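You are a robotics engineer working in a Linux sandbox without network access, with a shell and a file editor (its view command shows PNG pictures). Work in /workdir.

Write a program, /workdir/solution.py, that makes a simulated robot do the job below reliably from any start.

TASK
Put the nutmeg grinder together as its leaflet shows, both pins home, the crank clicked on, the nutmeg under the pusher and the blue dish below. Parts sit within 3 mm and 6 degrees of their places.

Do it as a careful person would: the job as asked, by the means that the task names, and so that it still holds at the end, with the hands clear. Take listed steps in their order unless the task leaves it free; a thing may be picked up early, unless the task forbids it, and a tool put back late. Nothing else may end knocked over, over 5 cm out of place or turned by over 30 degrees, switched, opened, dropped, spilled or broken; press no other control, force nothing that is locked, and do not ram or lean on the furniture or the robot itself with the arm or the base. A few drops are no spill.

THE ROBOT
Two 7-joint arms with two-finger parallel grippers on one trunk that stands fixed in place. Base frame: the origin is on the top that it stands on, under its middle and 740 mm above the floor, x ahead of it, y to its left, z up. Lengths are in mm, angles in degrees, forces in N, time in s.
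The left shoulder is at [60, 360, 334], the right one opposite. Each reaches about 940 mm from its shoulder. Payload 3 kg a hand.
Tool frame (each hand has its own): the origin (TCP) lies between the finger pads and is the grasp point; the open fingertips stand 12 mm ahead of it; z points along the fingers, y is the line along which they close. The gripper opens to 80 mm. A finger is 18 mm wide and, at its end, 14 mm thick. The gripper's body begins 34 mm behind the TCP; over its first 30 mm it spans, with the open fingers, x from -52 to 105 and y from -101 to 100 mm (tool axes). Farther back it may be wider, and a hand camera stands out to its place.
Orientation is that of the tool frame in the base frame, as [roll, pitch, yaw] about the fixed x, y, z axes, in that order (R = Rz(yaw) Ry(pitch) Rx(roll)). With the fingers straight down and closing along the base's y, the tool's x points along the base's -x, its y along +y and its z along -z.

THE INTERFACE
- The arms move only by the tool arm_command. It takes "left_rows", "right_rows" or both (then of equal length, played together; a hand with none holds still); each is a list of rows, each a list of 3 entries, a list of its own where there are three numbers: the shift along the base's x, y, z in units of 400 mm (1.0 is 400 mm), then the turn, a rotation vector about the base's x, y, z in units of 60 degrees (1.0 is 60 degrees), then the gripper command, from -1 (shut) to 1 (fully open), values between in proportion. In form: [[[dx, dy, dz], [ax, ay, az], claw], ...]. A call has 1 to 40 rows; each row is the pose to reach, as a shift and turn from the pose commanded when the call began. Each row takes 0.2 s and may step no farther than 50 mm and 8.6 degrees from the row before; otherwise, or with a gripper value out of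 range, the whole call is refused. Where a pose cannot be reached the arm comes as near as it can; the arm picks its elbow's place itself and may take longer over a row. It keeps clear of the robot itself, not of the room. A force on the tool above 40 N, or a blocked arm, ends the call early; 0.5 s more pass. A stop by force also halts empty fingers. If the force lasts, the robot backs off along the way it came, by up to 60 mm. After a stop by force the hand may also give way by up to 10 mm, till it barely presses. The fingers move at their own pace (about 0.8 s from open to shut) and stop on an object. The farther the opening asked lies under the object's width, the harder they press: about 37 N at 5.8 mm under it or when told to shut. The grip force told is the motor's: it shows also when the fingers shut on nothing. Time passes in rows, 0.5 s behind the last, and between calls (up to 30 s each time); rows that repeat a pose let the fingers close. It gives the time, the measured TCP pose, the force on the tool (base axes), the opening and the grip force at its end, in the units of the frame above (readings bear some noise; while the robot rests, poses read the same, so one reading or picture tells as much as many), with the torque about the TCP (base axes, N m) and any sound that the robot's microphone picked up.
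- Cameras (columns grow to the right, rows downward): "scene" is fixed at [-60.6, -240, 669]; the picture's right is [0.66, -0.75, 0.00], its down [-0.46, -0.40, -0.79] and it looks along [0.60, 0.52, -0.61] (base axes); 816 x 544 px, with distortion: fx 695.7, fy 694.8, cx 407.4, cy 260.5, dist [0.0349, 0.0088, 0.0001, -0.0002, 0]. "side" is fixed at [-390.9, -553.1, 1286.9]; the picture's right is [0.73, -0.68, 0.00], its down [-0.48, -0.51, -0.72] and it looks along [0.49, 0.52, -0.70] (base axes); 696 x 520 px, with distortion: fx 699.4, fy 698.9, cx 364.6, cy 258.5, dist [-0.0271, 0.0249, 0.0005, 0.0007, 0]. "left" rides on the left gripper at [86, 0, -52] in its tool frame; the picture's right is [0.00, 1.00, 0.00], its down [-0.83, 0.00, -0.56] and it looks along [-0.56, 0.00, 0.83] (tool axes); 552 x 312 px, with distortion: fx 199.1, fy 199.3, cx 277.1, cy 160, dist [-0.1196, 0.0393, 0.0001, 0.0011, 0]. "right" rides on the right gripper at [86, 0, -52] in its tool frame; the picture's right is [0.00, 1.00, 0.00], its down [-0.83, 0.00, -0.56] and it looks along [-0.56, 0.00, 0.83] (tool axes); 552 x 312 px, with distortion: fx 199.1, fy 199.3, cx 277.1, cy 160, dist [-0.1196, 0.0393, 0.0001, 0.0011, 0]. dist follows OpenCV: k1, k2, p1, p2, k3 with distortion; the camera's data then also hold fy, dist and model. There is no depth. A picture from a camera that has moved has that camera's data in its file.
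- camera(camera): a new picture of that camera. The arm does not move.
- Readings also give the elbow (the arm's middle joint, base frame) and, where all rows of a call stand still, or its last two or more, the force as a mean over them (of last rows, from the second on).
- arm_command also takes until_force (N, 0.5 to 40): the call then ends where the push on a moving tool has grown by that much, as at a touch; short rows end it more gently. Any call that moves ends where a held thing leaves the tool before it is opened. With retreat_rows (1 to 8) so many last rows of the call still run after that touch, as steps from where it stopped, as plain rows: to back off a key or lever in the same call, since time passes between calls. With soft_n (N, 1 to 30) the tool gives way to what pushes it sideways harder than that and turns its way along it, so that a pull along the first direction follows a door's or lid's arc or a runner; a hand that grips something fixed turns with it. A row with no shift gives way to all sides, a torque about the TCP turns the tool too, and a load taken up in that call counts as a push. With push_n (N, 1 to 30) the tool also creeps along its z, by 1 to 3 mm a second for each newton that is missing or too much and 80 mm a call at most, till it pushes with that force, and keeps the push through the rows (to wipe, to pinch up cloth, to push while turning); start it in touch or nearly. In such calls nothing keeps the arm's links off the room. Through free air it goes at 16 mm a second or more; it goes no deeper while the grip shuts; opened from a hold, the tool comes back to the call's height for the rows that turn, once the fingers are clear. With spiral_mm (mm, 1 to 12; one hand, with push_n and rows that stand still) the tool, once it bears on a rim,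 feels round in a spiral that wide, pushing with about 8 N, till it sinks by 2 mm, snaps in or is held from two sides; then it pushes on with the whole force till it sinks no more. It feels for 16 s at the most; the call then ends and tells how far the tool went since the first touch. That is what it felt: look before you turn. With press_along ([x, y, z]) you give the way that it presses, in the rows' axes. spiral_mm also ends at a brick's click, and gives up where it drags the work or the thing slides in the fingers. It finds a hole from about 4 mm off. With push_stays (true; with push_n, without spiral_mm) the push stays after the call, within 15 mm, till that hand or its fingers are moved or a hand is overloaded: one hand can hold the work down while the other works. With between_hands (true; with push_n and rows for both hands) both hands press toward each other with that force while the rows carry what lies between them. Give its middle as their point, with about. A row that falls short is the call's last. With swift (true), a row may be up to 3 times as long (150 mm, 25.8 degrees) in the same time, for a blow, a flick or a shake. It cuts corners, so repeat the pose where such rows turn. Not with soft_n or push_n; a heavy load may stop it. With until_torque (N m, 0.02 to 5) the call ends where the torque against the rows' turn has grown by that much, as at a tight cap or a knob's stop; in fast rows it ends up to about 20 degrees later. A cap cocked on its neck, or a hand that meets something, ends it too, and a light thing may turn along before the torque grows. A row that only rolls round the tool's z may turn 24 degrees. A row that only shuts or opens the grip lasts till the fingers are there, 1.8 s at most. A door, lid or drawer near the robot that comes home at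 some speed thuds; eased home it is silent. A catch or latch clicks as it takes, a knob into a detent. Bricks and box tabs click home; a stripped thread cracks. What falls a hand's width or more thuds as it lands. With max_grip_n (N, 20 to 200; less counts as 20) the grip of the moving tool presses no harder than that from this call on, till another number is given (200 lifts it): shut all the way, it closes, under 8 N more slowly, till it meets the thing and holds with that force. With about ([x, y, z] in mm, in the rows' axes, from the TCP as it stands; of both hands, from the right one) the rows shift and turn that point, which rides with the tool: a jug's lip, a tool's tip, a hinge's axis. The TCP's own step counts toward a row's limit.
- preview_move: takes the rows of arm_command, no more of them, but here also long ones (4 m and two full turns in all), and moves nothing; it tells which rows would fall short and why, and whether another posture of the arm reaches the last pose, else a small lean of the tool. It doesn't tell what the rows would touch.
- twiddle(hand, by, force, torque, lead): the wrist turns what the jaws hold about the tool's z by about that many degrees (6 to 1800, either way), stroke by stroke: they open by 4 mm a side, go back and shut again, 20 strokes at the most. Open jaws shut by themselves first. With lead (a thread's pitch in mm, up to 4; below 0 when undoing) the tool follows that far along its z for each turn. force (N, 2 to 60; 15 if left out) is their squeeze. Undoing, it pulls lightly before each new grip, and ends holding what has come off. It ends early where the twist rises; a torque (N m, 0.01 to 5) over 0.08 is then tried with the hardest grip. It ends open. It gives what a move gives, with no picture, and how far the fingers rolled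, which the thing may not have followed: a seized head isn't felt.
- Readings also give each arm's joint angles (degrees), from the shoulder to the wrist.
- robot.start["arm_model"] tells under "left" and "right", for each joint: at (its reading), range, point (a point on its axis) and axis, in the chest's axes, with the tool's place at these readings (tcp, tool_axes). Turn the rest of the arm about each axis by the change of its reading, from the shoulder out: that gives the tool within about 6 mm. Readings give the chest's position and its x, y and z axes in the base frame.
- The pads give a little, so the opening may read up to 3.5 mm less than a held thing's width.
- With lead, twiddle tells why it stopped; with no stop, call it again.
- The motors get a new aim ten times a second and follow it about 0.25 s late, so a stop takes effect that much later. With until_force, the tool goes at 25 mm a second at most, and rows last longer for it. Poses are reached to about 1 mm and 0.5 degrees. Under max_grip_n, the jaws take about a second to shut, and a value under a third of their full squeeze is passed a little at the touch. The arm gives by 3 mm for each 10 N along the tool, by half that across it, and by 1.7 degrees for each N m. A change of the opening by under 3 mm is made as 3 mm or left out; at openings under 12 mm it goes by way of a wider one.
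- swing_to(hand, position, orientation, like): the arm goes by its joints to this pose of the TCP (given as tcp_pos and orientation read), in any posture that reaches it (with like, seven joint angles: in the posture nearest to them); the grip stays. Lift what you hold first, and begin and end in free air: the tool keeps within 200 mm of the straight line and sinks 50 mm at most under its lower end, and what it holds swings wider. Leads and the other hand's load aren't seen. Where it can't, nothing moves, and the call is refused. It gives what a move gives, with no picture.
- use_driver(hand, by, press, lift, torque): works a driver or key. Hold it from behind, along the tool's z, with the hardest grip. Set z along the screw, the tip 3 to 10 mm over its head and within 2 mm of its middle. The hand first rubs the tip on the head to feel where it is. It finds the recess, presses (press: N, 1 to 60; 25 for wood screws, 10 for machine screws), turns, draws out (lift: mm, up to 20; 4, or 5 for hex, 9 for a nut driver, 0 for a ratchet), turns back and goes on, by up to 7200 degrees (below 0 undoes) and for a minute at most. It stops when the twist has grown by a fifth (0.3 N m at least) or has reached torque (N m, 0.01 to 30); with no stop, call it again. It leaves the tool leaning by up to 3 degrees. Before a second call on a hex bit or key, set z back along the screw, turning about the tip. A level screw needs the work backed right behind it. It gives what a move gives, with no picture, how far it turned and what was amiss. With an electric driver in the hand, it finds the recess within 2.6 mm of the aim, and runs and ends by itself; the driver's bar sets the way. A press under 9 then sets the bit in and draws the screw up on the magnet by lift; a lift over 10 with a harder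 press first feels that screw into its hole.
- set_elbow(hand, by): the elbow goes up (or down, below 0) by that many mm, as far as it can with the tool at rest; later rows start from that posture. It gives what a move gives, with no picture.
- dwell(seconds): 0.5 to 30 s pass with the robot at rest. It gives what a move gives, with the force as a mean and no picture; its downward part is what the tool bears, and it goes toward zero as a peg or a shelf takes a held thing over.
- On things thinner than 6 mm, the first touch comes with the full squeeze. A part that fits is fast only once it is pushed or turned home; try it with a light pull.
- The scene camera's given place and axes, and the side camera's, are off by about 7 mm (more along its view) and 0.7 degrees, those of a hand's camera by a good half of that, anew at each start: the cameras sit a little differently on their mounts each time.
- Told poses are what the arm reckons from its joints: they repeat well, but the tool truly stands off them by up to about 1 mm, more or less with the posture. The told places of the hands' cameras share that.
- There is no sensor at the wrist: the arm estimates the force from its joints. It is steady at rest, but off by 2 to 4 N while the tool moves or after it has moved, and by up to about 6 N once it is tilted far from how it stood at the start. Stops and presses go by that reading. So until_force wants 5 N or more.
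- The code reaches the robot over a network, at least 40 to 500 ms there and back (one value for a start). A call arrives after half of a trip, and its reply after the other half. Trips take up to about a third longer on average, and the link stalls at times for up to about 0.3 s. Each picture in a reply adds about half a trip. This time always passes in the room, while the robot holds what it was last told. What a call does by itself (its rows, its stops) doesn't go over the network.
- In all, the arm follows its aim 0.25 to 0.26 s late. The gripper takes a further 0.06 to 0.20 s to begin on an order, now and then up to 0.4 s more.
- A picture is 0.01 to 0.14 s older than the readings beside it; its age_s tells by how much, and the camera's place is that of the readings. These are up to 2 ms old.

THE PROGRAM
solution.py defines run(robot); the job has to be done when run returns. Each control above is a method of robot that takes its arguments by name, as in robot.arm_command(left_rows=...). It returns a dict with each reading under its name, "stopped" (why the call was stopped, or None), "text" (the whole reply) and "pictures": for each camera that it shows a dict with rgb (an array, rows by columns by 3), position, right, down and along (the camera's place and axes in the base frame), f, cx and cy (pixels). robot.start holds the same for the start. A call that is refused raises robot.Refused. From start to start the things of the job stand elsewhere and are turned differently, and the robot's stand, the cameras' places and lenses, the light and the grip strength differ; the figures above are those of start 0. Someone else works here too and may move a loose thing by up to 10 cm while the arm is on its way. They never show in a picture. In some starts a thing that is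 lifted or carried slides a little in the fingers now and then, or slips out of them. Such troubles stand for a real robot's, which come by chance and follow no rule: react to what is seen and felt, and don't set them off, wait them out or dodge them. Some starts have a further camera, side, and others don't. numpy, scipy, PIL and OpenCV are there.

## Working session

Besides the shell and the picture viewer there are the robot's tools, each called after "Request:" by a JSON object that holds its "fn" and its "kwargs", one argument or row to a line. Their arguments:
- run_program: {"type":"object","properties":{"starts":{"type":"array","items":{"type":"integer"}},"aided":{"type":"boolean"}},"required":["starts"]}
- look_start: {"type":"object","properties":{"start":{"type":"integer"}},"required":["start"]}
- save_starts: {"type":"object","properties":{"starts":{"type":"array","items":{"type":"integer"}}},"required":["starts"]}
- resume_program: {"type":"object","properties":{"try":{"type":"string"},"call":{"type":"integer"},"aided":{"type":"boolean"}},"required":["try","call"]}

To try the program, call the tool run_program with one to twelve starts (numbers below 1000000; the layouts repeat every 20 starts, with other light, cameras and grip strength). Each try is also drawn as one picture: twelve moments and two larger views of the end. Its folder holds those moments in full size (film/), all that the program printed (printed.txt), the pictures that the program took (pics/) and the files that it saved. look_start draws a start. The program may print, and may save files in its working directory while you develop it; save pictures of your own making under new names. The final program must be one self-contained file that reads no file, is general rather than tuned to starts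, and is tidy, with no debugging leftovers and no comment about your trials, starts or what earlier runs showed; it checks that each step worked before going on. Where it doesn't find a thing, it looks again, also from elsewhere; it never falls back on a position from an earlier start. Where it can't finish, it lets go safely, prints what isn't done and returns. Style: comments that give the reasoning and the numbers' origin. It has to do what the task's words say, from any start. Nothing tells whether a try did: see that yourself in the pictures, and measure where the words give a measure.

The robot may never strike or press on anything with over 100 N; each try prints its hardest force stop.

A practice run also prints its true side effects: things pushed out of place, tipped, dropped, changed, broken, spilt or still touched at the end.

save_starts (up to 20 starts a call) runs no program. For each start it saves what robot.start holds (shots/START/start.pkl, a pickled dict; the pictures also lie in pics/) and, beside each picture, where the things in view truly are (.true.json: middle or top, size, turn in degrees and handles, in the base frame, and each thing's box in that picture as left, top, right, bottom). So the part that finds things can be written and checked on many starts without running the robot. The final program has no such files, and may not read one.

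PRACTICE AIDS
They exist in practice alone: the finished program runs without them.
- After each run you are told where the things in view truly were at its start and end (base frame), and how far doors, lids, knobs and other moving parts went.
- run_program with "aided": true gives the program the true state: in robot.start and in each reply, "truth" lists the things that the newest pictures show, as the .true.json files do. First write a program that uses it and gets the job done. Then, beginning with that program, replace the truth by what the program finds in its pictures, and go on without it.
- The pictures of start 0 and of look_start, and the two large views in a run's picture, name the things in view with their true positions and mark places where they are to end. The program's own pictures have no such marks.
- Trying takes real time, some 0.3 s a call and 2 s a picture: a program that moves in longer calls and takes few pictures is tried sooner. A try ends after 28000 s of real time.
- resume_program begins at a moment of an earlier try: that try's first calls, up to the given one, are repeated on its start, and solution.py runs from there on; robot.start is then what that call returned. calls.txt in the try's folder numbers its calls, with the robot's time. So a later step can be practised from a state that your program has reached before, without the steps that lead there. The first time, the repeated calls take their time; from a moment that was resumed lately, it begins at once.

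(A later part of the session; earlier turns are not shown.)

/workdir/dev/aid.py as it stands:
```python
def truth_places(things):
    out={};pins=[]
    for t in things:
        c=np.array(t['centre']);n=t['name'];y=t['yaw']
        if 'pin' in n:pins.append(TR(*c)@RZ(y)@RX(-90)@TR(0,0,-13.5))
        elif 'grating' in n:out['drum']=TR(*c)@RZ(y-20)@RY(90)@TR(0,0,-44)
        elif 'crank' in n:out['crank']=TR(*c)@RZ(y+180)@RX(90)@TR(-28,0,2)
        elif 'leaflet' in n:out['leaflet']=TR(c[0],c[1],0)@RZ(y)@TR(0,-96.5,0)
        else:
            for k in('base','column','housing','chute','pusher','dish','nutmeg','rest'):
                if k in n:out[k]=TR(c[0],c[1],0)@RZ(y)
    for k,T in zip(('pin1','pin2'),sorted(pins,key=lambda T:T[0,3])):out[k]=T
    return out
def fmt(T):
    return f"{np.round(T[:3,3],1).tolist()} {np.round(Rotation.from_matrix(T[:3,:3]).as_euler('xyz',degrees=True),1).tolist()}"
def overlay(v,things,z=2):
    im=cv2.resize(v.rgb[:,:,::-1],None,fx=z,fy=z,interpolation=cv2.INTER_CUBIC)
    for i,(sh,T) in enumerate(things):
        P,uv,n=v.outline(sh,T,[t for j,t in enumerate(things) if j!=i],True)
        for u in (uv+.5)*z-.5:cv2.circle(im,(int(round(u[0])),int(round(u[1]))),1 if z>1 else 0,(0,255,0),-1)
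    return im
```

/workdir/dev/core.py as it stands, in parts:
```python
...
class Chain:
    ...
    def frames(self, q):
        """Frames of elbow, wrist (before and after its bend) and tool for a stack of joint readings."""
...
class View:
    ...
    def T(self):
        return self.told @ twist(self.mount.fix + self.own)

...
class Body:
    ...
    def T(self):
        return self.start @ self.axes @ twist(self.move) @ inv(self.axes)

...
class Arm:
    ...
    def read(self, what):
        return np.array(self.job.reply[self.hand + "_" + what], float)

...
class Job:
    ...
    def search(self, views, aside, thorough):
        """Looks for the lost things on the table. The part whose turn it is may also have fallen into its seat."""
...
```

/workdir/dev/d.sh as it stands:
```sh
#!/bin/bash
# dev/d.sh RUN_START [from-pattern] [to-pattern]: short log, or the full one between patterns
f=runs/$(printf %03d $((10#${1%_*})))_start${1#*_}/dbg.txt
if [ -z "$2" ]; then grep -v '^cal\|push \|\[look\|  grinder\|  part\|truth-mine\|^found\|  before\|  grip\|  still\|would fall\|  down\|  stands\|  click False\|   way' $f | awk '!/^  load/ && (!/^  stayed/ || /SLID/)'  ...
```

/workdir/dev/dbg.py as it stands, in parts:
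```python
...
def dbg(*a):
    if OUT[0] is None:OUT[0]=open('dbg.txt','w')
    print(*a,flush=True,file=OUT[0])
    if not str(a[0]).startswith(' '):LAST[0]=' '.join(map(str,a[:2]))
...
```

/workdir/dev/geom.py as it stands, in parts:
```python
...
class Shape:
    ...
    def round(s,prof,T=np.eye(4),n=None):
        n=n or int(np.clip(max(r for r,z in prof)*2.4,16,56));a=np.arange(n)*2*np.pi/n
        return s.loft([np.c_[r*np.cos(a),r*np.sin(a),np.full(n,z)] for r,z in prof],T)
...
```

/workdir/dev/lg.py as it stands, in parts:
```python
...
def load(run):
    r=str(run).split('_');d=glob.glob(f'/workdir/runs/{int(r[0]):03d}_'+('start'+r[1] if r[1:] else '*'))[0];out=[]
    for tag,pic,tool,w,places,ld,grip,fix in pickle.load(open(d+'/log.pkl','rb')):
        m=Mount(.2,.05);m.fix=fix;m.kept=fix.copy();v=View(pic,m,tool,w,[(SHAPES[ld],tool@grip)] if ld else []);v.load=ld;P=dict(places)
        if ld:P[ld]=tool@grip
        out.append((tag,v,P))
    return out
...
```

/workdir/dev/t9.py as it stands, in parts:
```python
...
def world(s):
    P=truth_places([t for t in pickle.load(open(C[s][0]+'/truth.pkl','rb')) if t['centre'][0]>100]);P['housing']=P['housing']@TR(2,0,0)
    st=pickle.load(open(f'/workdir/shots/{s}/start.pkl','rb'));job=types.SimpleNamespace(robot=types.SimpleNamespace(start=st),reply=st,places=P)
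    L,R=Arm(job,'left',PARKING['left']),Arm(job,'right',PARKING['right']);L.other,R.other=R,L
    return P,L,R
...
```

```bash
cd /workdir; dev/d.sh 59_120 | tail -32 | cut -c1-900
```

```text
done column [1.2 0.5 0.4] 188.0
take pin1 left 0.3 0 | peck 0 True -0.3 | seen pin1 0.67 [0.1 0.  0.2] 240.7 | pushed left 1.5 8.2 from 2.1 | seen pin1 0.49 [-0.1  0.1  1.1] 268.3
done pin1 [-0.1  0.1  1.1] 268.3
take housing left 7.7 0 | stayed 0.26 197 SLID
TROUBLE housing the housing has slid in the fingers 159
take housing left 7.8 0 | peck 0 True -1.5 | seen housing 0.62 [-1.4  0.1  0.4] 388.2
done housing [-1.4  0.1  0.4] 388.2
take pin2 left 5.6 8 | peck 0 False 1.2 | seen pin2 0.64 [9.3 0.1 0.5] 441.2 | pushed left 5.5 7.9 from 11.3 | seen pin2 0.37 [0.2 1.1 0.8] 487.5 | seen pin2 0.46 [-0.1  0.9  0.8] 497.4
done pin2 [-0.1  0.9  0.8] 497.4
take drum left 8.0 19 | peck 0 False 0.7 | seen drum 0.69 [18.7  0.   0.3] 547.0 | pushed left 8.4 7.8 from 20.7 | seen drum 0.19 [-0.  0.  0.] 618.8 | seen drum 0.06 [0.1 1.  0.1] 628.6 | seen drum 0.09 [-0.3  1.3  0.2] 632.2 | seen drum 0.09 [-0.2  1.   0.3] 636.4
TROUBLE drum the drum is not seen on the grinder 383
locate drum [(0.23, [239.0, 181.0, 34.0]), (0.16, [238.0, 182.0, 39.0])] | close [413. 341.  24.] 3 None | TRUE drum [433.0, 352.0, 123.0] yaw 0.0 tilt 81 [92.0, 155.0] | seen drum 0.39 [15.9  1.8  0.9] 686.1 | seen drum 0.24 [-0.7  0.6  0.3] 694.9 | seen drum 0.08 [-0.7  0.7  0.3] 698.0 | seen drum 0.11 [-0.8  0.6  0.2] 703.5
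locate drum [(0.21, [239.0, 179.0, 32.0]), (0.21, [239.0, 179.0, 33.0]), (0.21, [239.0, 178.0, 33.0]), (0.21, [239.0, 179.0, 32.0])] | close [413. 341.  24.] 3 None | TRUE drum [433.0, 352.0, 123.0] yaw 0.0 tilt 81 [92.0, 155.0] | seen drum 0.0 [-0.  0.  0.] 775.3 | seen drum 0.11 [0.5 0.8 0.3] 784.5 | seen drum 0.13 [0.2 0.3 0.2] 787.6 | seen drum 0.14 [0.  0.2 0.3] 792.0
locate drum [(0.18, [252.0, 185.0, 46.0]), (0.17, [251.0, 184.0, 46.0]), (0.16, [251.0, 186.0, 46.0]), (0.15, [249.0, 185.0, 49.0])] | close [413. 341.  24.] 3 None | TRUE drum [433.0, 352.0, 123.0] yaw 0.0 tilt 81 [92.0, 155.0] | seen drum 0.0 [-0.  0.  0.] 899.2 | seen drum 0.25 [0.1 0.5 0.4] 912.5 | seen drum 0.09 [-0.1  0.5  0.4] 915.7 | seen drum 0.09 [-0.1  0.4  0.3] 921.3
TROUBLE drum not found: drum 489
locate drum [(0.19, [240.0, 181.0, 39.0]), (0.16, [241.0, 178.0, 34.0])] | close [413. 341.  24.] 3 None | TRUE drum [433.0, 352.0, 123.0] yaw 0.0 tilt 81 [92.0, 155.0] | seen drum 0.0 [0. 0. 0.] 974.8 | seen drum 0.11 [-0.3  1.4  0.3] 983.0 | seen drum 0.13 [-0.6  1.   0.1] 986.2 | seen drum 0.13 [-0.7  0.6  0.1] 990.7
locate drum [(0.17, [256.0, 185.0, 47.0]), (0.17, [256.0, 185.0, 46.0]), (0.17, [253.0, 184.0, 44.0]), (0.17, [257.0, 185.0, 46.0])] | close [413. 341.  24.] 3 None | TRUE drum [433.0, 352.0, 123.0] yaw 0.0 tilt 81 [92.0, 155.0] | seen drum 0.35 [17.2  1.2  0.7] 1064.4 | seen drum 0.22 [-0.1  0.1  0.6] 1071.9 | seen drum 0.13 [-0.1  0.2  0.1] 1075.2 | seen drum 0.12 [-0.1  0.2  0.2] 1079.6
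locate drum [(0.1, [268.0, 168.0, 47.0]), (0.1, [265.0, 169.0, 45.0]), (0.1, [267.0, 168.0, 48.0]), (0.1, [265.0, 169.0, 43.0])] | close [413. 341.  24.] 3 None | TRUE drum [433.0, 352.0, 123.0] yaw 0.0 tilt 81 [92.0, 155.0] | seen drum 0.36 [15.4  1.8  0.6] 1154.3 | seen drum 0.23 [-0.1  0.3  0.3] 1163.1 | seen drum 0.08 [-0.2  0.2  0.3] 1166.1 | seen drum 0.1 [-0.2  0.2  0.2] 1173.1
TROUBLE drum not found: drum 585
locate drum [(0.24, [239.0, 180.0, 34.0])] | close [413. 341.  24.] 3 None | TRUE drum [433.0, 352.0, 123.0] yaw 0.0 tilt 81 [92.0, 155.0] | seen drum 0.4 [18.7  1.3  1.1] 1222.6 | seen drum 0.22 [-0.5  0.7  0.3] 1231.3 | seen drum 0.12 [-0.6  0.8  0.3] 1234.2 | seen drum 0.1 [-0.7  0.6  0.2] 1239.7
locate drum [(0.21, [239.0, 181.0, 32.0]), (0.21, [239.0, 179.0, 32.0]), (0.21, [239.0, 179.0, 32.0]), (0.2, [239.0, 180.0, 34.0])] | close [413. 341.  24.] 3 None | TRUE drum [433.0, 352.0, 123.0] yaw 0.0 tilt 81 [92.0, 155.0] | seen drum 0.0 [0. 0. 0.] 1314.1 | seen drum 0.11 [0.4 1.  0.3] 1323.3 | seen drum 0.13 [0.1 0.7 0.1] 1326.3 | seen drum 0.12 [0.1 0.3 0.2] 1330.9
locate drum [(0.16, [239.0, 180.0, 36.0]), (0.16, [239.0, 182.0, 37.0]), (0.16, [239.0, 183.0, 37.0]), (0.16, [249.0, 185.0, 49.0])] | close [413. 341.  24.] 3 None | TRUE drum [433.0, 352.0, 123.0] yaw 0.0 tilt 81 [92.0, 155.0] | seen drum 0.46 [17.   0.6  0.7] 1438.8 | seen drum 0.26 [0.2 0.5 0.4] 1451.4 | seen drum 0.19 [-0.1  0.5  0.4] 1454.3 | seen drum 0.09 [-0.2  0.5  0.3] 1459.6
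TROUBLE drum not found: drum 691
locate drum [(0.21, [241.0, 181.0, 39.0]), (0.19, [241.0, 178.0, 34.0])] | close [413. 341.  24.] 3 None | TRUE drum [433.0, 352.0, 123.0] yaw 0.0 tilt 81 [92.0, 155.0] | seen drum 0.0 [-0.  0.  0.] 1511.5 | seen drum 0.11 [0.1 1.4 0.3] 1519.1 | seen drum 0.13 [-0.4  1.   0.1] 1522.0 | seen drum 0.12 [-0.5  0.6  0.1] 1527.5
locate drum [(0.21, [609.0, 295.0, 24.0]), (0.21, [608.0, 294.0, 25.0]), (0.21, [609.0, 294.0, 26.0]), (0.2, [609.0, 295.0, 24.0])] | close [413. 341.  24.] 3 None | TRUE drum [433.0, 352.0, 123.0] yaw 0.0 tilt 81 [92.0, 155.0] | seen drum 0.35 [17.4  1.1  0.6] 1597.5 | seen drum 0.2 [-0.   0.1  0.6] 1608.2 | seen drum 0.13 [-0.1  0.2  0. ] 1611.2 | seen drum 0.12 [-0.1  0.2  0. ] 1616.6
locate drum [(0.17, [701.0, 297.0, 23.0]), (0.16, [239.0, 180.0, 34.0]), (0.16, [239.0, 181.0, 32.0]), (0.15, [701.0, 297.0, 24.0])] | close [413. 341.  24.] 3 None | TRUE drum [433.0, 352.0, 123.0] yaw 0.0 tilt 81 [92.0, 155.0] | seen drum 0.39 [18.6  1.1  1.2] 1691.4 | seen drum 0.25 [-0.2  0.3  0.3] 1699.2 | seen drum 0.09 [-0.2  0.3  0.3] 1703.0 | seen drum 0.07 [-0.2  0.2  0.2] 1708.3
TROUBLE drum not found: drum 786
locate drum [(0.24, [239.0, 181.0, 34.0])] | close [413. 341.  24.] 3 None | TRUE drum [433.0, 352.0, 123.0] yaw 0.0 tilt 81 [92.0, 155.0] | seen drum 0.39 [15.3  2.   0.6] 1762.7 | seen drum 0.25 [-0.5  0.5  0.2] 1771.5 | seen drum 0.11 [-0.6  0.6  0.3] 1774.6 | seen drum 0.11 [-0.7  0.4  0.2] 1780.0
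locate drum [(0.21, [239.0, 182.0, 36.0]), (0.2, [238.0, 181.0, 36.0]), (0.19, [239.0, 183.0, 36.0]), (0.19, [239.0, 181.0, 34.0])] | close [413. 341.  24.] 3 None | TRUE drum [433.0, 352.0, 123.0] yaw 0.0 tilt 81 [92.0, 155.0] | seen drum 0.0 [0. 0. 0.] 1850.1 | seen drum 0.09 [0.5 0.9 0.2] 1858.9 | seen drum 0.12 [0.  0.5 0.1] 1861.9 | seen drum 0.11 [0.  0.2 0.1] 1867.8
locate drum [(0.17, [252.0, 188.0, 48.0]), (0.16, [238.0, 181.0, 34.0]), (0.16, [253.0, 185.0, 48.0]), (0.16, [252.0, 187.0, 49.0])] | close [413. 341.  24.] 3 None | TRUE drum [433.0, 352.0, 123.0] yaw 0.0 tilt 81 [92.0, 155.0] | seen drum 0.49 [17.2  0.3  1. ] 1975.4 | seen drum 0.23 [0.1 0.5 0.3] 1986.3 | seen drum 0.09 [-0.1  0.5  0.3] 1989.4 | seen drum 0.12 [-0.2  0.4  0.2] 1993.7
TROUBLE drum not found: drum 895
cpu 539
```

```bash
cd /workdir; dev/d.sh 59_117 "DROP crank" | grep -v "still\|  part\|grinder" | head -90
```

```text
DROP crank 5 54 [279. 146.  45.]
TROUBLE crank the crank slipped out of the fingers 596
  [look 106 call 602 t 987]
  [look 107 call 604 t 992]
  [look 108 call 607 t 996]
  [look 109 call 610 t 999]
  [look 110 call 612 t 1002]
  [look 111 call 615 t 1009]
locate crank [(0.66, [277.0, 155.0, 14.0]), (0.34, [278.0, 153.0, 14.0]), (0.34, [278.0, 155.0, 17.0]), (0.32, [278.0, 153.0, 15.0])]
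  [look 112 call 618 t 1022]
  [look 113 call 623 t 1027]
  [look 114 call 626 t 1032]
  close [277. 155.  14.] 3 (0.48, [277.0, 155.0, 14.0])
  TRUE crank [281.0, 156.0, 14.0] yaw 10.0 tilt 90 [0.0, 28.0]
refound crank [308.1, 163.1, 14.0] [90.0, -0.0, -170.4]
take crank left 6.4 0 [255.4, 142.2, 17.4] [180.0, 12.0, -80.4] -> [337.3, 304.2, 173.7] [119.1, 6.8, 170.1]
  [look 115 call 633 t 1046]
  before [ 0.3 -0.6  0.   0.  -0.   1.1] 0.56 126
  grip 26.9 [ 0.9 -1.  -1.6] [  31.2   15.1   10.8  162.5  -40.8   15.9 -176.7]
  [look 116 call 641 t 1056]
  load crank [-0.   0.1 -0.1 -0.   0.  -0. ] 0.55 94 26.9
     truth-mine [ 0.  1. -0.] truth in tool [ -9.8 -28.    5.9]
  [look 117 call 643 t 1057]
  stayed 0.75 76 
  load crank [-0.   0.2 -0.1  0.  -0.   0. ] 0.53 94 26.9
     truth-mine [-0.2  0.8  0. ] truth in tool [ -9.7 -27.7   5.8]
  [look 118 call 648 t 1071]
  stayed 0.73 74 
  load crank [ 0.   0.1  0.2 -0.3  0.  -0. ] 0.51 94 26.9
     truth-mine [-0.1 -0.  -0.9] truth in tool [ -8.7 -28.5   6.5]
     truth-mine base [-1.  -1.2 -0. ]
     truth-mine housing [-1.  -0.5  0.6]
  [look 119 call 651 t 1074]
  stayed 0.93 76 
  load crank [-0.1  0.   0.2 -0.2 -0.  -0.1] 0.48 94 26.9
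     truth-mine [-0.7 -0.5 -0.1] truth in tool [ -8.3 -28.1   5.5]
     truth-mine base [-1.5 -1.3 -0. ]
     truth-mine housing [-1.3 -0.9  0.6]
  [look 120 call 658 t 1084]
  stayed 0.88 76 
  load crank [-0.1  0.1  0.  -0.2  0.  -0.1] 0.49 94 26.9
     truth-mine [-0.5 -1.1 -0.8] truth in tool [ -8.6 -29.    5.2]
     truth-mine base [-1.9 -1.1 -0. ]
     truth-mine housing [-1.6 -0.6  0.6]
  [look 121 call 661 t 1087]
  stayed 0.89 75 
  load crank [-0.1  0.1  0.1 -0.2  0.  -0.2] 0.53 94 26.9
     truth-mine [-0.2 -1.  -0.8] truth in tool [ -8.9 -28.9   5.4]
     truth-mine base [-1.8 -1.2 -0. ]
     truth-mine housing [-1.2 -0.8  0.5]
  peck 0 False 0.8 [0.2 0.1] [0.1 1.2 1.6]
  click False -0.2 -0.5 [-52.0, 0.1, 52.7] [90.1, -60.1, 89.6]
  click False 3.8 2.5 [-51.1, -0.4, 52.7] [90.7, -60.0, 89.4]
  click False 5.8 4.2 [-50.8, -0.0, 52.8] [90.9, -60.0, 89.1]
  click False 7.3 6.0 [-50.5, 0.1, 52.8] [91.1, -60.0, 88.9]
  click False 10.3 7.1 [-49.8, -0.1, 53.0] [91.3, -60.1, 88.9]
  click False 11.8 8.5 [-49.1, 0.0, 53.2] [91.7, -60.1, 88.4]
  click False 11.8 10.2 [-49.4, -0.0, 53.1] [91.9, -60.1, 88.2]
  click False 15.6 11.8 [-48.9, 0.3, 53.1] [92.2, -60.0, 87.9]
  click False 14.3 12.1 [-48.5, 0.1, 53.6] [92.3, -60.1, 87.8]
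  click False 19.0 13.9 [-47.7, 0.3, 53.4] [92.5, -60.1, 87.6]
  click False 20.8 15.6 [-47.7, 0.4, 53.4] [92.8, -60.0, 87.4]
  click False 23.4 17.5 [-47.3, 0.3, 53.7] [93.2, -60.0, 87.1]
  click False 25.0 18.6 [-47.0, 0.3, 53.9] [93.4, -59.9, 86.7]
  click False 26.5 20.0 [-46.5, 0.7, 53.9] [93.6, -59.8, 86.5]
  click False 28.1 21.7 [-45.9, 0.7, 54.1] [94.0, -59.9, 86.2]
   # 683 heard: snap
TROUBLE crank the right arm did not get where it was sent (out of reach) 684
   stop: arm_command stopped in row 8 (left hand): the force on the tool passed its limit at 44 N (the readings are from after the stop); the commanded pose is now the me
TROUBLE crank the left arm did not get where it was sent (stopped in row 8 (left hand): the force on the tool passed its limit at 44 N (the readings are from after the st
   stop: arm_command stopped in row 4 (left hand): the force on the tool passed its limit at 52 N (the readings are from after the stop); the commanded pose is now the me
TROUBLE crank the left arm did not get where it was sent (stopped in row 4 (left hand): the force on the tool passed its limit at 52 N (the readings are from after the st
   stop: arm_command stopped in row 3 (left hand): the force on the tool passed its limit at 43 N (the readings are from after the stop); the commanded pose is now the me
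TROUBLE crank the left arm did not get where it was sent (stopped in row 3 (left hand): the force on the tool passed its limit at 43 N (the readings are from after the st
   stop: arm_command stopped in row 3 (left hand): the force on the tool passed its limit at 44 N (the readings are from after the stop); the commanded pose is now the me
TROUBLE crank the left arm did not get where it was sent (stopped in row 3 (left hand): the force on the tool passed its limit at 44 N (the readings are from after the st
   stop: arm_command stopped in row 4 (left hand): the force on the tool passed its limit at 46 N (the readings are from after the stop); the commanded pose is now the me
   # 691 heard: pop
cpu 103
```

```bash
cd /workdir; sed -n '676,695p' runs/059_start117/calls.txt | cut -c1-260; cat dev/dbg.py | head -70
```

```text
676 1106.9 s arm_command
677 1108.1 s arm_command
678 1109.3 s arm_command
679 1110.5 s arm_command
680 1111.8 s arm_command
681 1113.0 s arm_command
682 1114.2 s arm_command
683 1116.2 s arm_command
684 1118.8 s arm_command
685 1120.6 s arm_command
686 1125.3 s arm_command
687 1127.4 s arm_command
688 1129.1 s arm_command
689 1130.7 s arm_command
690 1132.3 s arm_command
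691 1133.9 s arm_command
692 1137.3 s arm_command
693 1140.6 s arm_command
694 1142.6 s arm_command
import pickle,time as _time,traceback as _tb,copy as _copy
STATES={}
LOG=[];TRUTH={};LAST=[''];OUT=[None]
def dbg(*a):
    if OUT[0] is None:OUT[0]=open('dbg.txt','w')
    print(*a,flush=True,file=OUT[0])
    if not str(a[0]).startswith(' '):LAST[0]=' '.join(map(str,a[:2]))
def dbg_call(j,control,args,r):
    j.calls=getattr(j,'calls',0)+1
    STATES[j.calls]=_copy.deepcopy(dict(job={k:v for k,v in vars(j).items() if k not in('robot','reply','arms','left','right')},
        arms=[{k:(vars(v) if k=='mount' else v) for k,v in vars(a).items() if k not in('job','robot','chain','other')} for a in j.arms],q=[a.read('joint angles') for a in j.arms]))
    if r.get('stopped') and 'until_force' not in args:dbg('   stop:',control,r['stopped'])
    for l in r['text'].split('\n'):
        if 'heard' in l or 'short' in l:dbg('   #',j.calls,l[:200])
def dbg_look(a,r):
    TRUTH['now']=r.get('truth')
    p=r['pictures'][a.hand];LOG.append((f"{getattr(a.job,'calls',0)} {LAST[0]}",{k:p[k] for k in('position','right','down','along','f','fy','cx','cy','dist','rgb')},a.T,a.width,dict(a.job.places),a.load,a.grip,a.mount.fix.copy()));dbg(f'  [look {len(LOG)-1} call {a.job.calls} t {a.job.reply["time"]:.0f}]')
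def dbg_truth(j):
    dbg('found',{n:(T[:2,3].round().tolist(),round(yaw_of(T))) for n,T in j.places.items()})
def dbg_end(j):
    pickle.dump(LOG,open('log.pkl','wb'));pickle.dump(STATES,open('states.pkl','wb'));dbg('cpu',round(_time.process_time()))
MID={'pin':(0,0,13.5),'column':(0,0,40),'housing':(-2,0,46.5),'drum':(0,0,44),'chute':(0,0,21),'nutmeg':(0,0,11),'pusher':(0,0,30),'dish':(0,0,12),'base':(0,0,20),'crank':(28,0,-2)}
def true_mid(name,near):
    key={'drum':'grating','base':'iron'}.get(kind(name),kind(name))
    c=[np.array(t['centre'],float) for t in (TRUTH.get('now') or []) if key in t['name']]
    return min(c,key=lambda p:np.linalg.norm(p-near)) if c else None
def dbg_held(a):
    mine=apply(a.T@a.grip,MID[kind(a.load)]);t=true_mid(a.load,mine)
    if t is not None:dbg('     truth-mine',(t-mine).round(1),'truth in tool',apply(inv(a.T),t).round(1))
def dbg_seen(j,name):
    mine=apply(j.places[name],MID[kind(name)]);t=true_mid(name,mine)
    if t is not None:dbg('     truth-mine',name,(t-mine).round(1))

_run=run;_J=[];_init=Job.__init__
def _init2(self,robot):_init(self,robot);_J.append(self)
Job.__init__=_init2
def run(robot):
    try:_run(robot)
    except Exception:dbg_end(_J[0]);raise
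def dbg_true(name,near):
    key={'drum':'grating','base':'iron'}.get(kind(name),kind(name))
    for t in TRUTH.get('now') or []:
        if key in t['name']:dbg('  TRUE',name,t['centre'],'yaw',t['yaw'],'tilt',t.get('tilt'),t.get('foot_top_z'))
```

```bash
cd /workdir; grep -n "take drum" runs/059_start120/dbg.txt; sed -n '/take drum/,/TROUBLE drum/p' runs/059_start120/dbg.txt | cut -c1-150 | tail -75; cat dev/lg.py
```

```text
313:take drum left 8.0 19 [530.1, 189.6, 40.0] [-180.0, -35.0, -169.4] -> [447.0, 351.7, 126.3] [-179.4, -34.8, 179.5]
  push -21.6 -0.5
  push -20.9 -0.2
  push -19.5 -2.4
  push -18.7 -1.5
  push -17.3 -1.4
  push -16.7 -0.5
  push -16.0 -0.6
  push -14.8 -0.9
  push -13.3 -0.3
  push -12.5 -0.8
  push -11.1 -0.4
  push -11.0 -0.4
  push -9.8 0.2
  push -8.5 0.7
  push -7.7 0.1
  push -6.9 0.3
  push -6.0 -0.2
  push -4.8 0.2
  push -3.5 -0.3
  push -2.5 0.2
  push -2.0 0.0
  push -1.1 -0.9
  push 0.3 -0.3
  push 1.6 -0.6
  push 2.2 -0.4
  push 2.8 0.7
  push 4.1 1.4
  push 4.2 1.4
  push 6.1 1.5
  push 6.9 2.9
  push 7.1 4.7
  push 7.4 6.0
  push 8.0 5.8
  push 8.4 7.8
  pushed left 8.4 7.8 from 20.7
  [look 65 call 375 t 619]
  grinder [-0.4 -0.6  0.   0.  -0.   0. ] 0.5 721
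     truth-mine base [ 0.5  0.2 -0. ]
  part column [-0.   0.1  0.  -0.1 -0.   0. ] 0.83 26 0.0
  part housing [ 0.2 -0.4 -0.   0.1  0.  -0.1] 0.41 106 0.0
     truth-mine housing [0.  1.1 0.3]
  part drum [-0.2  0.2 -0.6  0.   1.5  0.1] 0.39 69 0.0
     truth-mine drum [32.   0.2 -2. ]
  seen drum 0.19 [-0.  0.  0.] 618.8
  [look 66 call 379 t 629]
  grinder [ 0.3 -0.1 -0.   0.   0.  -0. ] 0.48 1698
     truth-mine base [ 0.2  0.3 -0. ]
  part column [ 0.7  0.2  0.  -0.1 -0.2  0.1] 0.75 37 0.0
     truth-mine column [-0.6  0.4 -0.9]
  part housing [-0.4 -0.6 -0.   0.2  0.4  0. ] 0.52 449 0.0
     truth-mine housing [-0.4  1.4  0.3]
  part drum [ 1.3 -0.9  0.6  0.  -1.3 -0.6] 0.26 225 0.0
     truth-mine drum [31.5 -0.5 -2. ]
  seen drum 0.06 [0.1 1.  0.1] 628.6
  [look 67 call 381 t 632]
  grinder [ 0.   0.   0.   0.  -0.  -0.1] 0.48 2654
     truth-mine base [ 0.2  0.3 -0. ]
  part column [ 0.1 -0.1 -0.  -0.1 -0.1  0. ] 0.74 55 0.0
     truth-mine column [-0.7  0.4 -0.9]
  part housing [-0.1  0.1  0.   0.   0.2  0.2] 0.54 773 0.0
     truth-mine housing [-0.3  1.2  0.3]
  part drum [ 1.3 -1.3  0.7  0.  -0.7 -0.6] 0.29 353 0.0
     truth-mine drum [32.  -1.1 -2. ]
  seen drum 0.09 [-0.3  1.3  0.2] 632.2
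  [look 68 call 383 t 636]
  grinder [-0.  -0.1  0.   0.  -0.   0. ] 0.48 3547
     truth-mine base [ 0.2  0.5 -0. ]
  part column [-0.2  0.2  0.  -0.  -0.2 -0.1] 0.71 66 0.0
     truth-mine column [-0.5  0.3 -0.9]
  part housing [ 0.3 -0.2 -0.  -0.   0.3  0.2] 0.53 1069 0.0
     truth-mine housing [-0.1  1.3  0.3]
  part drum [ 0.8 -0.7  0.4  0.  -0.5 -0.6] 0.29 463 0.0
     truth-mine drum [32.1 -0.8 -2. ]
  seen drum 0.09 [-0.2  1.   0.3] 636.4
TROUBLE drum the drum is not seen on the grinder 383
import sys;sys.path.insert(0,'/workdir/dev')
from core import *
exec(open('/workdir/dev/aid.py').read())
import pickle,glob
def load(run):
    r=str(run).split('_');d=glob.glob(f'/workdir/runs/{int(r[0]):03d}_'+('start'+r[1] if r[1:] else '*'))[0];out=[]
    for tag,pic,tool,w,places,ld,grip,fix in pickle.load(open(d+'/log.pkl','rb')):
        m=Mount(.2,.05);m.fix=fix;m.kept=fix.copy();v=View(pic,m,tool,w,[(SHAPES[ld],tool@grip)] if ld else []);v.load=ld;P=dict(places)
        if ld:P[ld]=tool@grip
        out.append((tag,v,P))
    return out
if __name__=='__main__':
    L=load(sys.argv[1])
    if len(sys.argv)<3:print([(i,l[0][:20]) for i,l in enumerate(L)])
    else:
        z=float(sys.argv[3]) if len(sys.argv)>3 else 1.4
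        ims=[]
        for i in map(int,sys.argv[2].split(',')):
            tag,v,P=L[i];im=overlay(v,[(SHAPES[k],T) for k,T in P.items()],2) if len(sys.argv)<5 else cv2.resize(v.rgb[:,:,::-1],None,fx=2,fy=2,interpolation=cv2.INTER_CUBIC)
            im=cv2.resize(im[:,150:-150],None,fx=z/2,fy=z/2,interpolation=cv2.INTER_AREA);cv2.putText(im,f'{i} {tag}',(5,20),0,.6,(255,0,255),2);ims.append(im)
        n=3 if z<1.6 else 2
        while len(ims)%n and len(ims)>n:ims.append(ims[0]*0)
        cv2.imwrite('/workdir/pics/a.png',np.vstack([np.hstack(ims[k:k+n]) for k in range(0,len(ims),n)]))
```

```bash
cd /workdir/dev; export OMP_NUM_THREADS=1 OPENBLAS_NUM_THREADS=1; python3 lg.py 59_120 64,65,66,67 1.7 raw; python3 - <<'EOF'
from st import *
S=pickle.load(open('/workdir/runs/059_start120/states.pkl','rb'));_,L,R=world(0)
for k in list(range(326,340))+list(range(368,378)):
    q=S[k]['q'][0];T=L.chain.frames(q)[3];print(k,fmt(T),q.round(),S[k]['arms'][0]['opening'])
EOF
sed -n '326,340p;370,377p' ../runs/059_start120/calls.txt
```

```text
326 [469.7, 352.5, 159.3] [-179.6, -34.7, 179.2] [  6.  12.  -5. 128.   1.  74.  -1.] 54.7
327 [469.7, 352.5, 159.3] [-179.6, -34.7, 179.2] [  6.  12.  -5. 128.   1.  74.  -1.] 54.7
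328 [469.7, 352.5, 159.3] [-179.6, -34.7, 179.2] [  6.  12.  -5. 128.   1.  74.  -1.] 54.7
329 [483.4, 352.8, 166.8] [-145.4, -11.4, 106.1] [ -0.  14.   1. 124.   0.  78. -70.] 30.0
330 [498.3, 351.4, 174.9] [-154.1, 27.5, 46.0] [  -7.   16.    8.  120.   -2.   81. -138.] 30.0
331 [504.7, 352.0, 130.2] [180.0, 37.6, -0.2] [ -11.   23.   12.  119.   -4.   77. -176.] 30.0
332 [486.6, 351.5, 129.1] [-179.6, 37.8, -0.3] [ -11.   21.   12.  123.   -4.   75. -176.] 30.0
333 [485.9, 353.3, 129.2] [-180.0, 37.6, 0.0] [ -11.   20.   12.  123.   -3.   75. -176.] 30.0
334 [485.9, 352.4, 129.2] [179.9, 37.5, -0.7] [ -11.   20.   12.  123.   -4.   75. -177.] 30.0
335 [485.0, 352.4, 129.0] [-180.0, 37.5, -0.5] [ -11.   20.   12.  123.   -4.   75. -176.] 30.0
336 [484.0, 352.5, 129.6] [180.0, 37.6, -0.6] [ -11.   20.   12.  123.   -4.   75. -177.] 30.0
337 [483.1, 351.4, 129.5] [180.0, 37.6, -0.6] [ -11.   20.   13.  124.   -4.   75. -176.] 30.0
338 [482.6, 352.9, 129.7] [180.0, 37.6, -0.5] [ -11.   20.   12.  124.   -4.   75. -177.] 30.0
339 [481.6, 353.0, 129.7] [-180.0, 37.5, -0.5] [ -11.   20.   12.  124.   -4.   74. -177.] 30.0
368 [451.9, 352.3, 130.0] [179.9, 37.7, -0.5] [ -12.   16.   13.  130.   -3.   72. -177.] 30.0
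369 [452.6, 352.4, 130.6] [179.9, 37.5, -0.6] [ -12.   16.   13.  130.   -3.   72. -177.] 30.0
370 [452.1, 352.1, 130.9] [-179.9, 37.5, -0.6] [ -12.   16.   13.  130.   -3.   72. -177.] 30.0
371 [451.1, 352.6, 131.4] [180.0, 37.5, -0.6] [ -12.   15.   13.  130.   -3.   72. -177.] 30.0
372 [451.0, 352.6, 131.6] [180.0, 37.4, -0.6] [ -12.   15.   13.  130.   -3.   72. -177.] 30.0
373 [452.7, 352.4, 130.4] [179.9, 37.6, -0.6] [ -12.   16.   13.  130.   -3.   72. -177.] 30.0
374 [504.5, 353.0, 129.3] [-179.5, 37.8, 0.1] [ -11.   23.   12.  119.   -4.   77. -176.] 30.0
375 [504.5, 353.0, 129.3] [-179.5, 37.8, 0.1] [ -11.   23.   12.  119.   -4.   77. -176.] 30.0
376 [481.5, 306.8, 156.5] [-124.0, 1.5, 52.9] [  10.   27.    6.  112.  -19.   96. -104.] 80.0
377 [449.6, 279.5, 124.0] [-131.2, -64.4, 65.5] [ 30.  34.  -1. 116. -32.  99. -37.] 80.0
326 547.0 s arm_command
327 547.3 s camera
328 548.1 s preview_move
329 551.6 s arm_command
330 555.3 s arm_command
331 557.9 s arm_command
332 559.5 s arm_command
333 560.6 s arm_command
334 561.8 s arm_command
335 563.2 s arm_command
336 564.6 s arm_command
337 565.9 s arm_command
338 567.3 s arm_command
339 568.6 s arm_command
340 570.0 s arm_command
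370 611.1 s arm_command
371 612.5 s arm_command
372 613.9 s arm_command
373 615.2 s arm_command
374 618.8 s arm_command
375 619.1 s camera
376 623.4 s arm_command
377 627.0 s arm_command
```

View /workdir/pics/a.png

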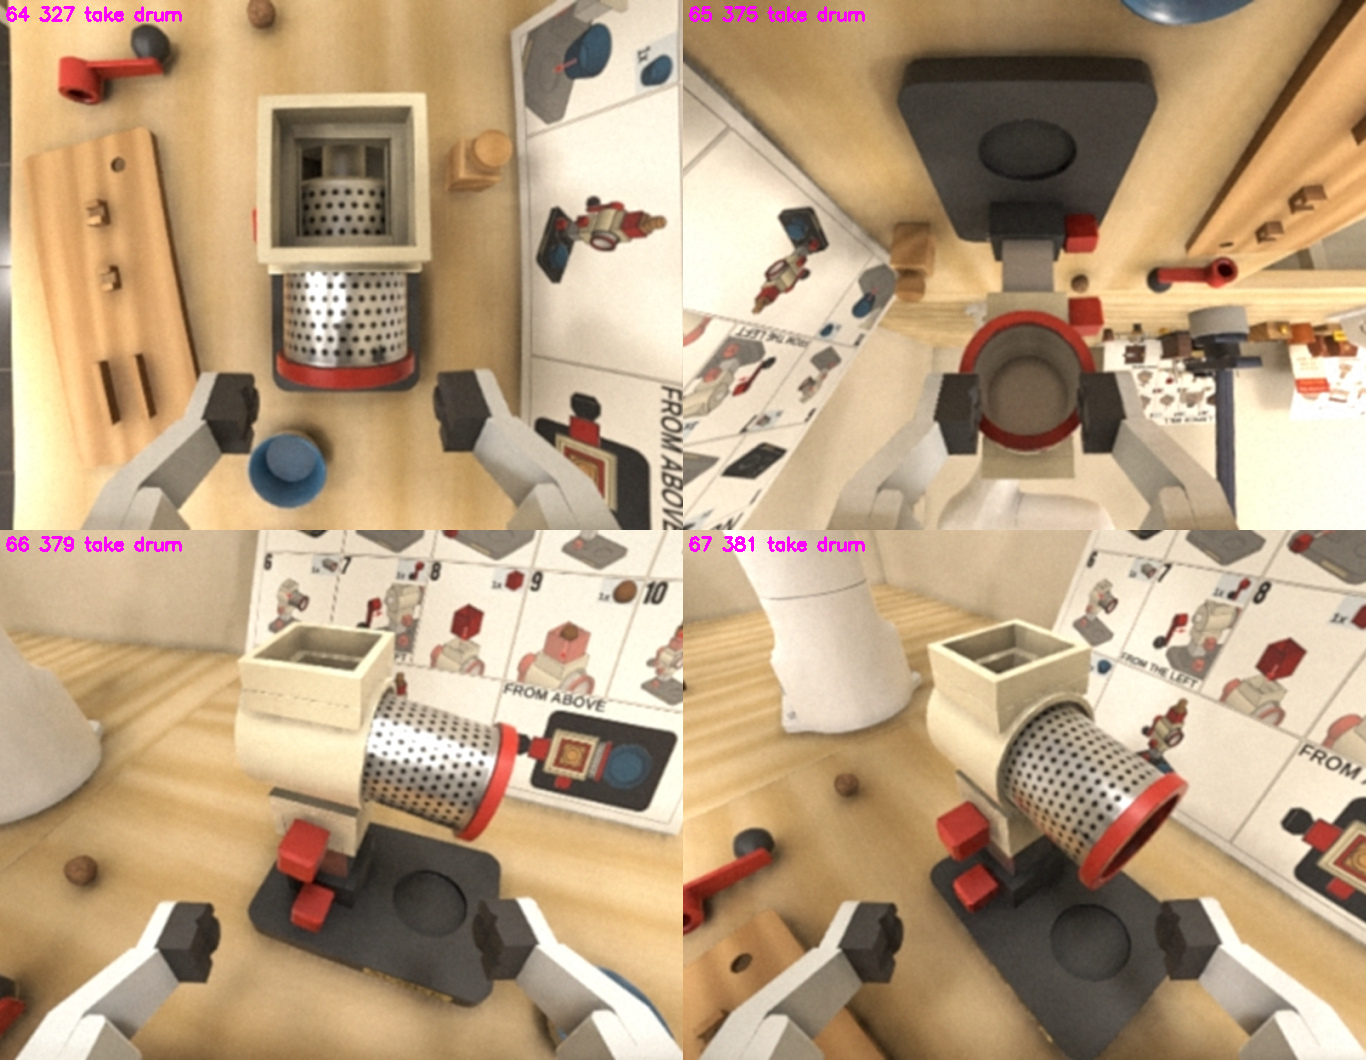

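```bash
cd /workdir/dev; export OMP_NUM_THREADS=1 OPENBLAS_NUM_THREADS=1; cat > t63.py <<'EOF'
from st import *
import re,os
_,L,R=world(0)
for d in sorted(glob.glob('/workdir/runs/05[1-9]_*')):
    if not os.path.exists(d+'/states.pkl'):continue
    t=open(d+'/dbg.txt').read()
    if 'take drum' not in t:continue
    t=t[t.index('take drum'):];t=t[:t.index('done drum')] if 'done drum' in t else t
    S=None
    for m in re.finditer(r'pushed (\w+) (\S+) (\S+) from (\S+)\n  \[look \d+ call (\d+).*?seen drum (\S+) (\[.*?\])',t,re.S):
        S=S or pickle.load(open(d+'/states.pkl','rb'));a=(L,R)[m[1]=='right'];q=S[int(m[5])]['q'][m[1]=='right'];T=inv(S[int(m[5])]['job']['places']['housing'])@a.chain.frames(q)[3]
        tr=re.search(r'truth-mine drum (\[.*?\])',m[0]);print(d[14:],m[1][0],m[2],m[3],m[4],Rotation.from_matrix(T[:3,:3]).as_euler('xyz',degrees=True).round(),m[6],m[7],tr and tr[1])
EOF
python3 t63.py | cut -c1-130
```

```text
051_start10 l 7.2 3.7 22.3 [-180.   38.    0.] 0.55 [16.9  0.4  1.3] [-17.    4.3  -0.5]
051_start13 l 7.2 3.8 20.8 [-180.   38.   -0.] 0.53 [-0.2  0.8  1.3] [-0.7 -0.9 -0.3]
051_start18 l 7.7 5.9 20.5 [-180.  -38. -180.] 0.66 [6.9 0.1 0.5] [ 0.6 -0.2 -0.4]
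051_start5 l 7.5 5.2 20.6 [-180.   38.    1.] 0.59 [-0.3  0.6  0.9] [-0.1 -2.2 -0.4]
056_start30 l 12.6 -0.0 8.4 [180.  38.  -0.] 0.54 [23.2  0.5  2. ] [ 91. -57. -88.]
056_start30 l 12.0 0.9 13.6 [180.  38.  -0.] 0.45 [-0.7  0.5  0.6] [114.3 -61.4 -88.5]
056_start32 l 8.9 7.0 20.3 [-180.  -38. -180.] 0.59 [1.  0.1 0.3] [-1.5 -0.  -0.8]
058_start0 l 7.3 6.6 20.9 [-180.   38.    0.] 0.48 [-0.9  0.9  1.2] [ 0.1 -1.5 -0.9]
058_start10 l 8.8 7.1 20.8 [-180.   38.    0.] 0.57 [-0.5  0.6  1.5] [ 0.6  0.2 -1.2]
058_start11 l 6.1 7.1 21.0 [-180.  -38.  180.] 0.57 [1.  0.2 0.3] [ 1.  -0.1 -0.9]
058_start2 l 9.0 5.2 20.7 [-180.   38.    0.] 0.47 [-1.   0.6  1.3] [ 0.2  0.3 -0.5]
058_start4 l 8.6 6.5 20.6 [180.  38.  -0.] 0.43 [18.8  0.1  1.3] [-19.4   2.1  -0.5]
058_start7 l 7.9 7.8 20.3 [-180.   38.    0.] 0.5 [-0.8  0.9  1.7] [ 0.4 -1.5 -0.3]
058_start8 l 6.8 6.1 21.2 [-180.   38.    0.] 0.47 [-1.   0.5  1.9] [ 0.   0.2 -0.4]
058_start9 l 7.6 6.1 20.8 [-180.   38.    0.] 0.45 [-0.4  0.8  1.2] [ 0.3  1.1 -0.2]
059_start112 l 9.1 5.7 20.7 [180. -38. 180.] 0.59 [0.6 0.2 0.1] [-0.7 -0.2 -1. ]
059_start113 l 8.5 5.7 21.1 [-180.   38.    0.] 0.53 [-0.   0.9  1.5] [-0.5 -1.7 -0.3]
059_start114 l 9.2 4.8 20.5 [-180.   38.    0.] 0.52 [-0.   0.7  1.8] [-1.2 -1.6 -0.7]
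059_start115 l 7.5 6.5 22.1 [180.  38.   0.] 0.51 [-0.4  0.8  0.8] [ 0.9  2.2 -0.1]
059_start116 l 8.4 6.8 20.4 [-180.  -38.  180.] 0.64 [1.  0.1 0.2] [ 0.2 -0.3 -0.9]
059_start117 l 9.6 5.3 22.4 [-180.   38.    0.] 0.52 [-0.9  1.1  1.3] [ 0.1 -0.8 -0.6]
059_start118 l 8.5 6.4 20.5 [-180.  -38.  180.] 0.61 [1.  0.3 0.3] [ 0.2 -0.  -0.7]
059_start120 l 8.4 7.8 20.7 [-180.   38.    0.] 0.19 [-0.  0.  0.] [32.   0.2 -2. ]
059_start121 l 3.7 7.8 10.5 [-180.  -50.   90.] 0.75 [18.6  0.4  0.6] [ 0.5 -0.9 -0.8]
059_start121 l 7.7 6.6 20.6 [-180.  -38. -180.] 0.63 [0.7 0.2 0.2] [ 0.  -0.4 -0.7]
059_start122 l 7.2 7.1 20.9 [-180.  -38.  180.] 0.59 [0.7 0.1 0.4] [-0.4 -0.7 -0.6]
059_start123 l 9.4 6.3 20.8 [-180.   38.    0.] 0.48 [-0.3  0.9  1.3] [-0.2 -1.2 -0.9]
```

```bash
cd /workdir/dev; export OMP_NUM_THREADS=1 OPENBLAS_NUM_THREADS=1; python3 - <<'EOF'
from st import *
S=pickle.load(open('/workdir/runs/059_start117/states.pkl','rb'));_,L,R=world(17)
for k in list(range(655,660))+list(range(664,695)):
    q=S[k]['q'];print(k,fmt(L.chain.frames(q[0])[3]),fmt(R.chain.frames(q[1])[3]),q[1].round())
print(R.chain.limits.T)
EOF
grep -h "click True\|click False" ../runs/05[1-9]*/dbg.txt | awk '$2=="True"{printf "%s ",$3}'; echo; grep -l "did not click" ../runs/0[45]*/printed.txt
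```

```text
655 [313.3, 305.9, 174.9] [119.8, 6.3, 169.7] [459.6, 278.6, 128.4] [144.0, -31.7, -158.7] [41. 59. 11. 63. 38. 72. 20.]
656 [313.3, 305.9, 174.9] [119.8, 6.3, 169.7] [460.1, 279.0, 128.9] [144.1, -31.6, -159.3] [41. 59. 11. 63. 38. 72. 21.]
657 [313.3, 305.9, 174.9] [119.8, 6.3, 169.7] [460.1, 279.1, 129.1] [143.6, -32.3, -158.4] [41. 60. 11. 62. 38. 73. 21.]
658 [313.3, 305.9, 174.9] [119.8, 6.3, 169.7] [460.1, 279.1, 129.1] [143.6, -32.3, -158.4] [41. 60. 11. 62. 38. 73. 21.]
659 [318.5, 306.1, 174.3] [119.9, 6.3, 169.3] [460.4, 279.3, 129.1] [143.6, -32.2, -158.5] [41. 60. 11. 62. 38. 73. 21.]
664 [318.4, 305.8, 175.2] [120.6, 6.3, 169.3] [460.4, 279.3, 129.1] [143.6, -32.2, -158.5] [41. 60. 11. 62. 38. 73. 21.]
665 [320.1, 305.4, 174.9] [120.3, 5.9, 169.2] [460.4, 279.3, 129.1] [143.6, -32.2, -158.5] [41. 60. 11. 62. 38. 73. 21.]
666 [338.2, 305.4, 175.0] [120.3, 6.0, 169.3] [460.4, 279.3, 129.1] [143.6, -32.2, -158.5] [41. 60. 11. 62. 38. 73. 21.]
667 [338.1, 306.5, 174.5] [120.3, 5.9, 169.3] [459.0, 278.3, 127.9] [143.7, -32.3, -158.5] [41. 60. 11. 62. 38. 73. 21.]
668 [338.9, 305.3, 174.6] [120.3, 5.6, 169.5] [459.6, 278.6, 129.0] [143.7, -32.1, -158.7] [41. 59. 11. 62. 38. 72. 21.]
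669 [339.4, 305.9, 174.5] [120.4, 5.4, 169.5] [459.9, 277.5, 128.2] [143.7, -32.2, -158.8] [41. 59. 11. 63. 39. 72. 21.]
670 [340.5, 306.2, 175.0] [120.4, 5.4, 169.5] [459.5, 277.3, 129.0] [143.8, -32.1, -158.9] [41. 59. 11. 63. 39. 72. 20.]
671 [341.2, 305.6, 175.3] [120.4, 5.3, 169.5] [459.3, 278.2, 129.5] [143.8, -31.9, -158.8] [41. 59. 11. 63. 38. 72. 20.]
672 [342.3, 305.9, 175.8] [120.4, 5.2, 169.5] [459.7, 277.2, 129.3] [143.8, -31.9, -158.9] [41. 59. 11. 64. 39. 72. 20.]
673 [341.7, 306.2, 175.2] [120.5, 5.0, 169.4] [458.8, 276.8, 129.6] [143.8, -31.9, -159.0] [41. 58. 11. 64. 39. 72. 20.]
674 [342.2, 306.3, 175.1] [120.5, 4.9, 169.3] [458.6, 276.6, 129.8] [143.9, -31.8, -159.1] [41. 58. 11. 64. 39. 71. 20.]
675 [342.8, 306.0, 175.7] [120.4, 4.7, 169.3] [458.6, 276.6, 129.8] [143.9, -31.8, -159.1] [41. 58. 11. 64. 39. 71. 20.]
676 [343.2, 306.1, 175.6] [120.5, 4.7, 169.3] [458.5, 276.3, 130.1] [143.9, -31.7, -159.1] [41. 58. 11. 65. 39. 71. 20.]
677 [343.7, 306.6, 175.9] [120.6, 4.6, 169.3] [457.6, 275.6, 129.5] [143.9, -31.8, -159.3] [41. 58. 11. 65. 39. 71. 20.]
678 [344.1, 306.2, 175.7] [120.6, 4.4, 169.2] [458.7, 275.0, 130.2] [144.0, -31.6, -159.5] [41. 58. 11. 65. 39. 71. 20.]
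679 [344.9, 306.6, 176.1] [120.7, 4.2, 169.3] [457.2, 275.3, 130.2] [143.9, -31.7, -159.4] [41. 57. 11. 66. 39. 71. 20.]
680 [345.4, 307.2, 176.0] [120.8, 4.1, 169.3] [458.2, 274.6, 130.2] [143.9, -31.6, -159.7] [41. 57. 11. 66. 39. 70. 20.]
681 [345.7, 307.0, 176.5] [120.7, 4.0, 169.3] [458.1, 274.4, 130.4] [143.9, -31.5, -159.7] [41. 57. 11. 66. 39. 70. 20.]
682 [343.9, 306.4, 175.8] [120.4, 5.0, 169.6] [458.0, 275.8, 129.7] [143.9, -31.9, -159.2] [41. 58. 11. 65. 39. 71. 20.]
683 [345.7, 306.2, 176.9] [120.4, 5.7, 169.8] [475.5, 279.0, 127.4] [143.7, -32.4, -158.6] [41. 63. 11. 56. 37. 76. 22.]
684 [312.5, 305.3, 173.2] [120.1, 6.2, 169.5] [475.7, 279.2, 128.7] [143.6, -32.3, -158.5] [41. 63. 11. 56. 37. 76. 22.]
685 [312.4, 305.6, 173.4] [120.0, 6.2, 169.5] [500.4, 262.8, 155.6] [143.7, -32.3, -158.5] [39. 63. 11. 53. 36. 80. 23.]
686 [312.3, 305.2, 173.4] [120.0, 6.2, 169.4] [459.1, -259.7, 319.2] [-179.9, -0.0, -179.8] [ 25. -23. -10. 144.  -5.  59.  18.]
687 [297.8, 294.0, 167.7] [126.5, -18.9, 155.2] [459.3, -259.7, 319.8] [-179.8, -0.0, -179.8] [ 25. -23. -10. 144.  -5.  59.  18.]
688 [291.6, 293.7, 169.4] [130.0, -26.3, 149.5] [459.3, -259.7, 319.8] [-179.8, -0.0, -179.8] [ 25. -23. -10. 144.  -5.  59.  18.]
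689 [289.3, 292.4, 171.9] [133.9, -31.3, 143.6] [459.3, -259.7, 319.8] [-179.8, -0.0, -179.8] [ 25. -23. -10. 144.  -5.  59.  18.]
690 [285.6, 292.3, 175.9] [138.3, -36.1, 137.6] [459.1, -259.1, 319.8] [-179.8, 0.0, -179.7] [ 25. -23. -10. 144.  -5.  59.  18.]
691 [280.1, 291.1, 177.6] [145.1, -41.4, 128.2] [459.1, -259.1, 319.8] [-179.8, 0.0, -179.7] [ 25. -23. -10. 144.  -5.  59.  18.]
692 [416.5, 243.5, 326.4] [158.6, 1.7, 178.0] [459.1, -259.1, 319.8] [-179.8, 0.0, -179.7] [ 25. -23. -10. 144.  -5.  59.  18.]
693 [562.6, 315.5, 513.2] [-161.2, 13.1, -119.7] [459.1, -259.1, 319.8] [-179.8, 0.0, -179.7] [ 25. -23. -10. 144.  -5.  59.  18.]
694 [599.1, 399.3, 640.4] [-139.6, 0.2, -90.0] [459.1, -259.1, 319.8] [-179.8, 0.0, -179.7] [ 25. -23. -10. 144.  -5.  59.  18.]
[[-164.  -99. -164.    6. -164.  -33. -209.]
 [ 164.   99.  164.  174.  164.  179.  119.]]
10.5 11.8 10.6 11.7 9.9 11.4 10.3 14.3 11.4 10.0 12.1 12.6 11.6 11.2 9.4 15.3 8.9 12.0 
../runs/056_start30/printed.txt
```

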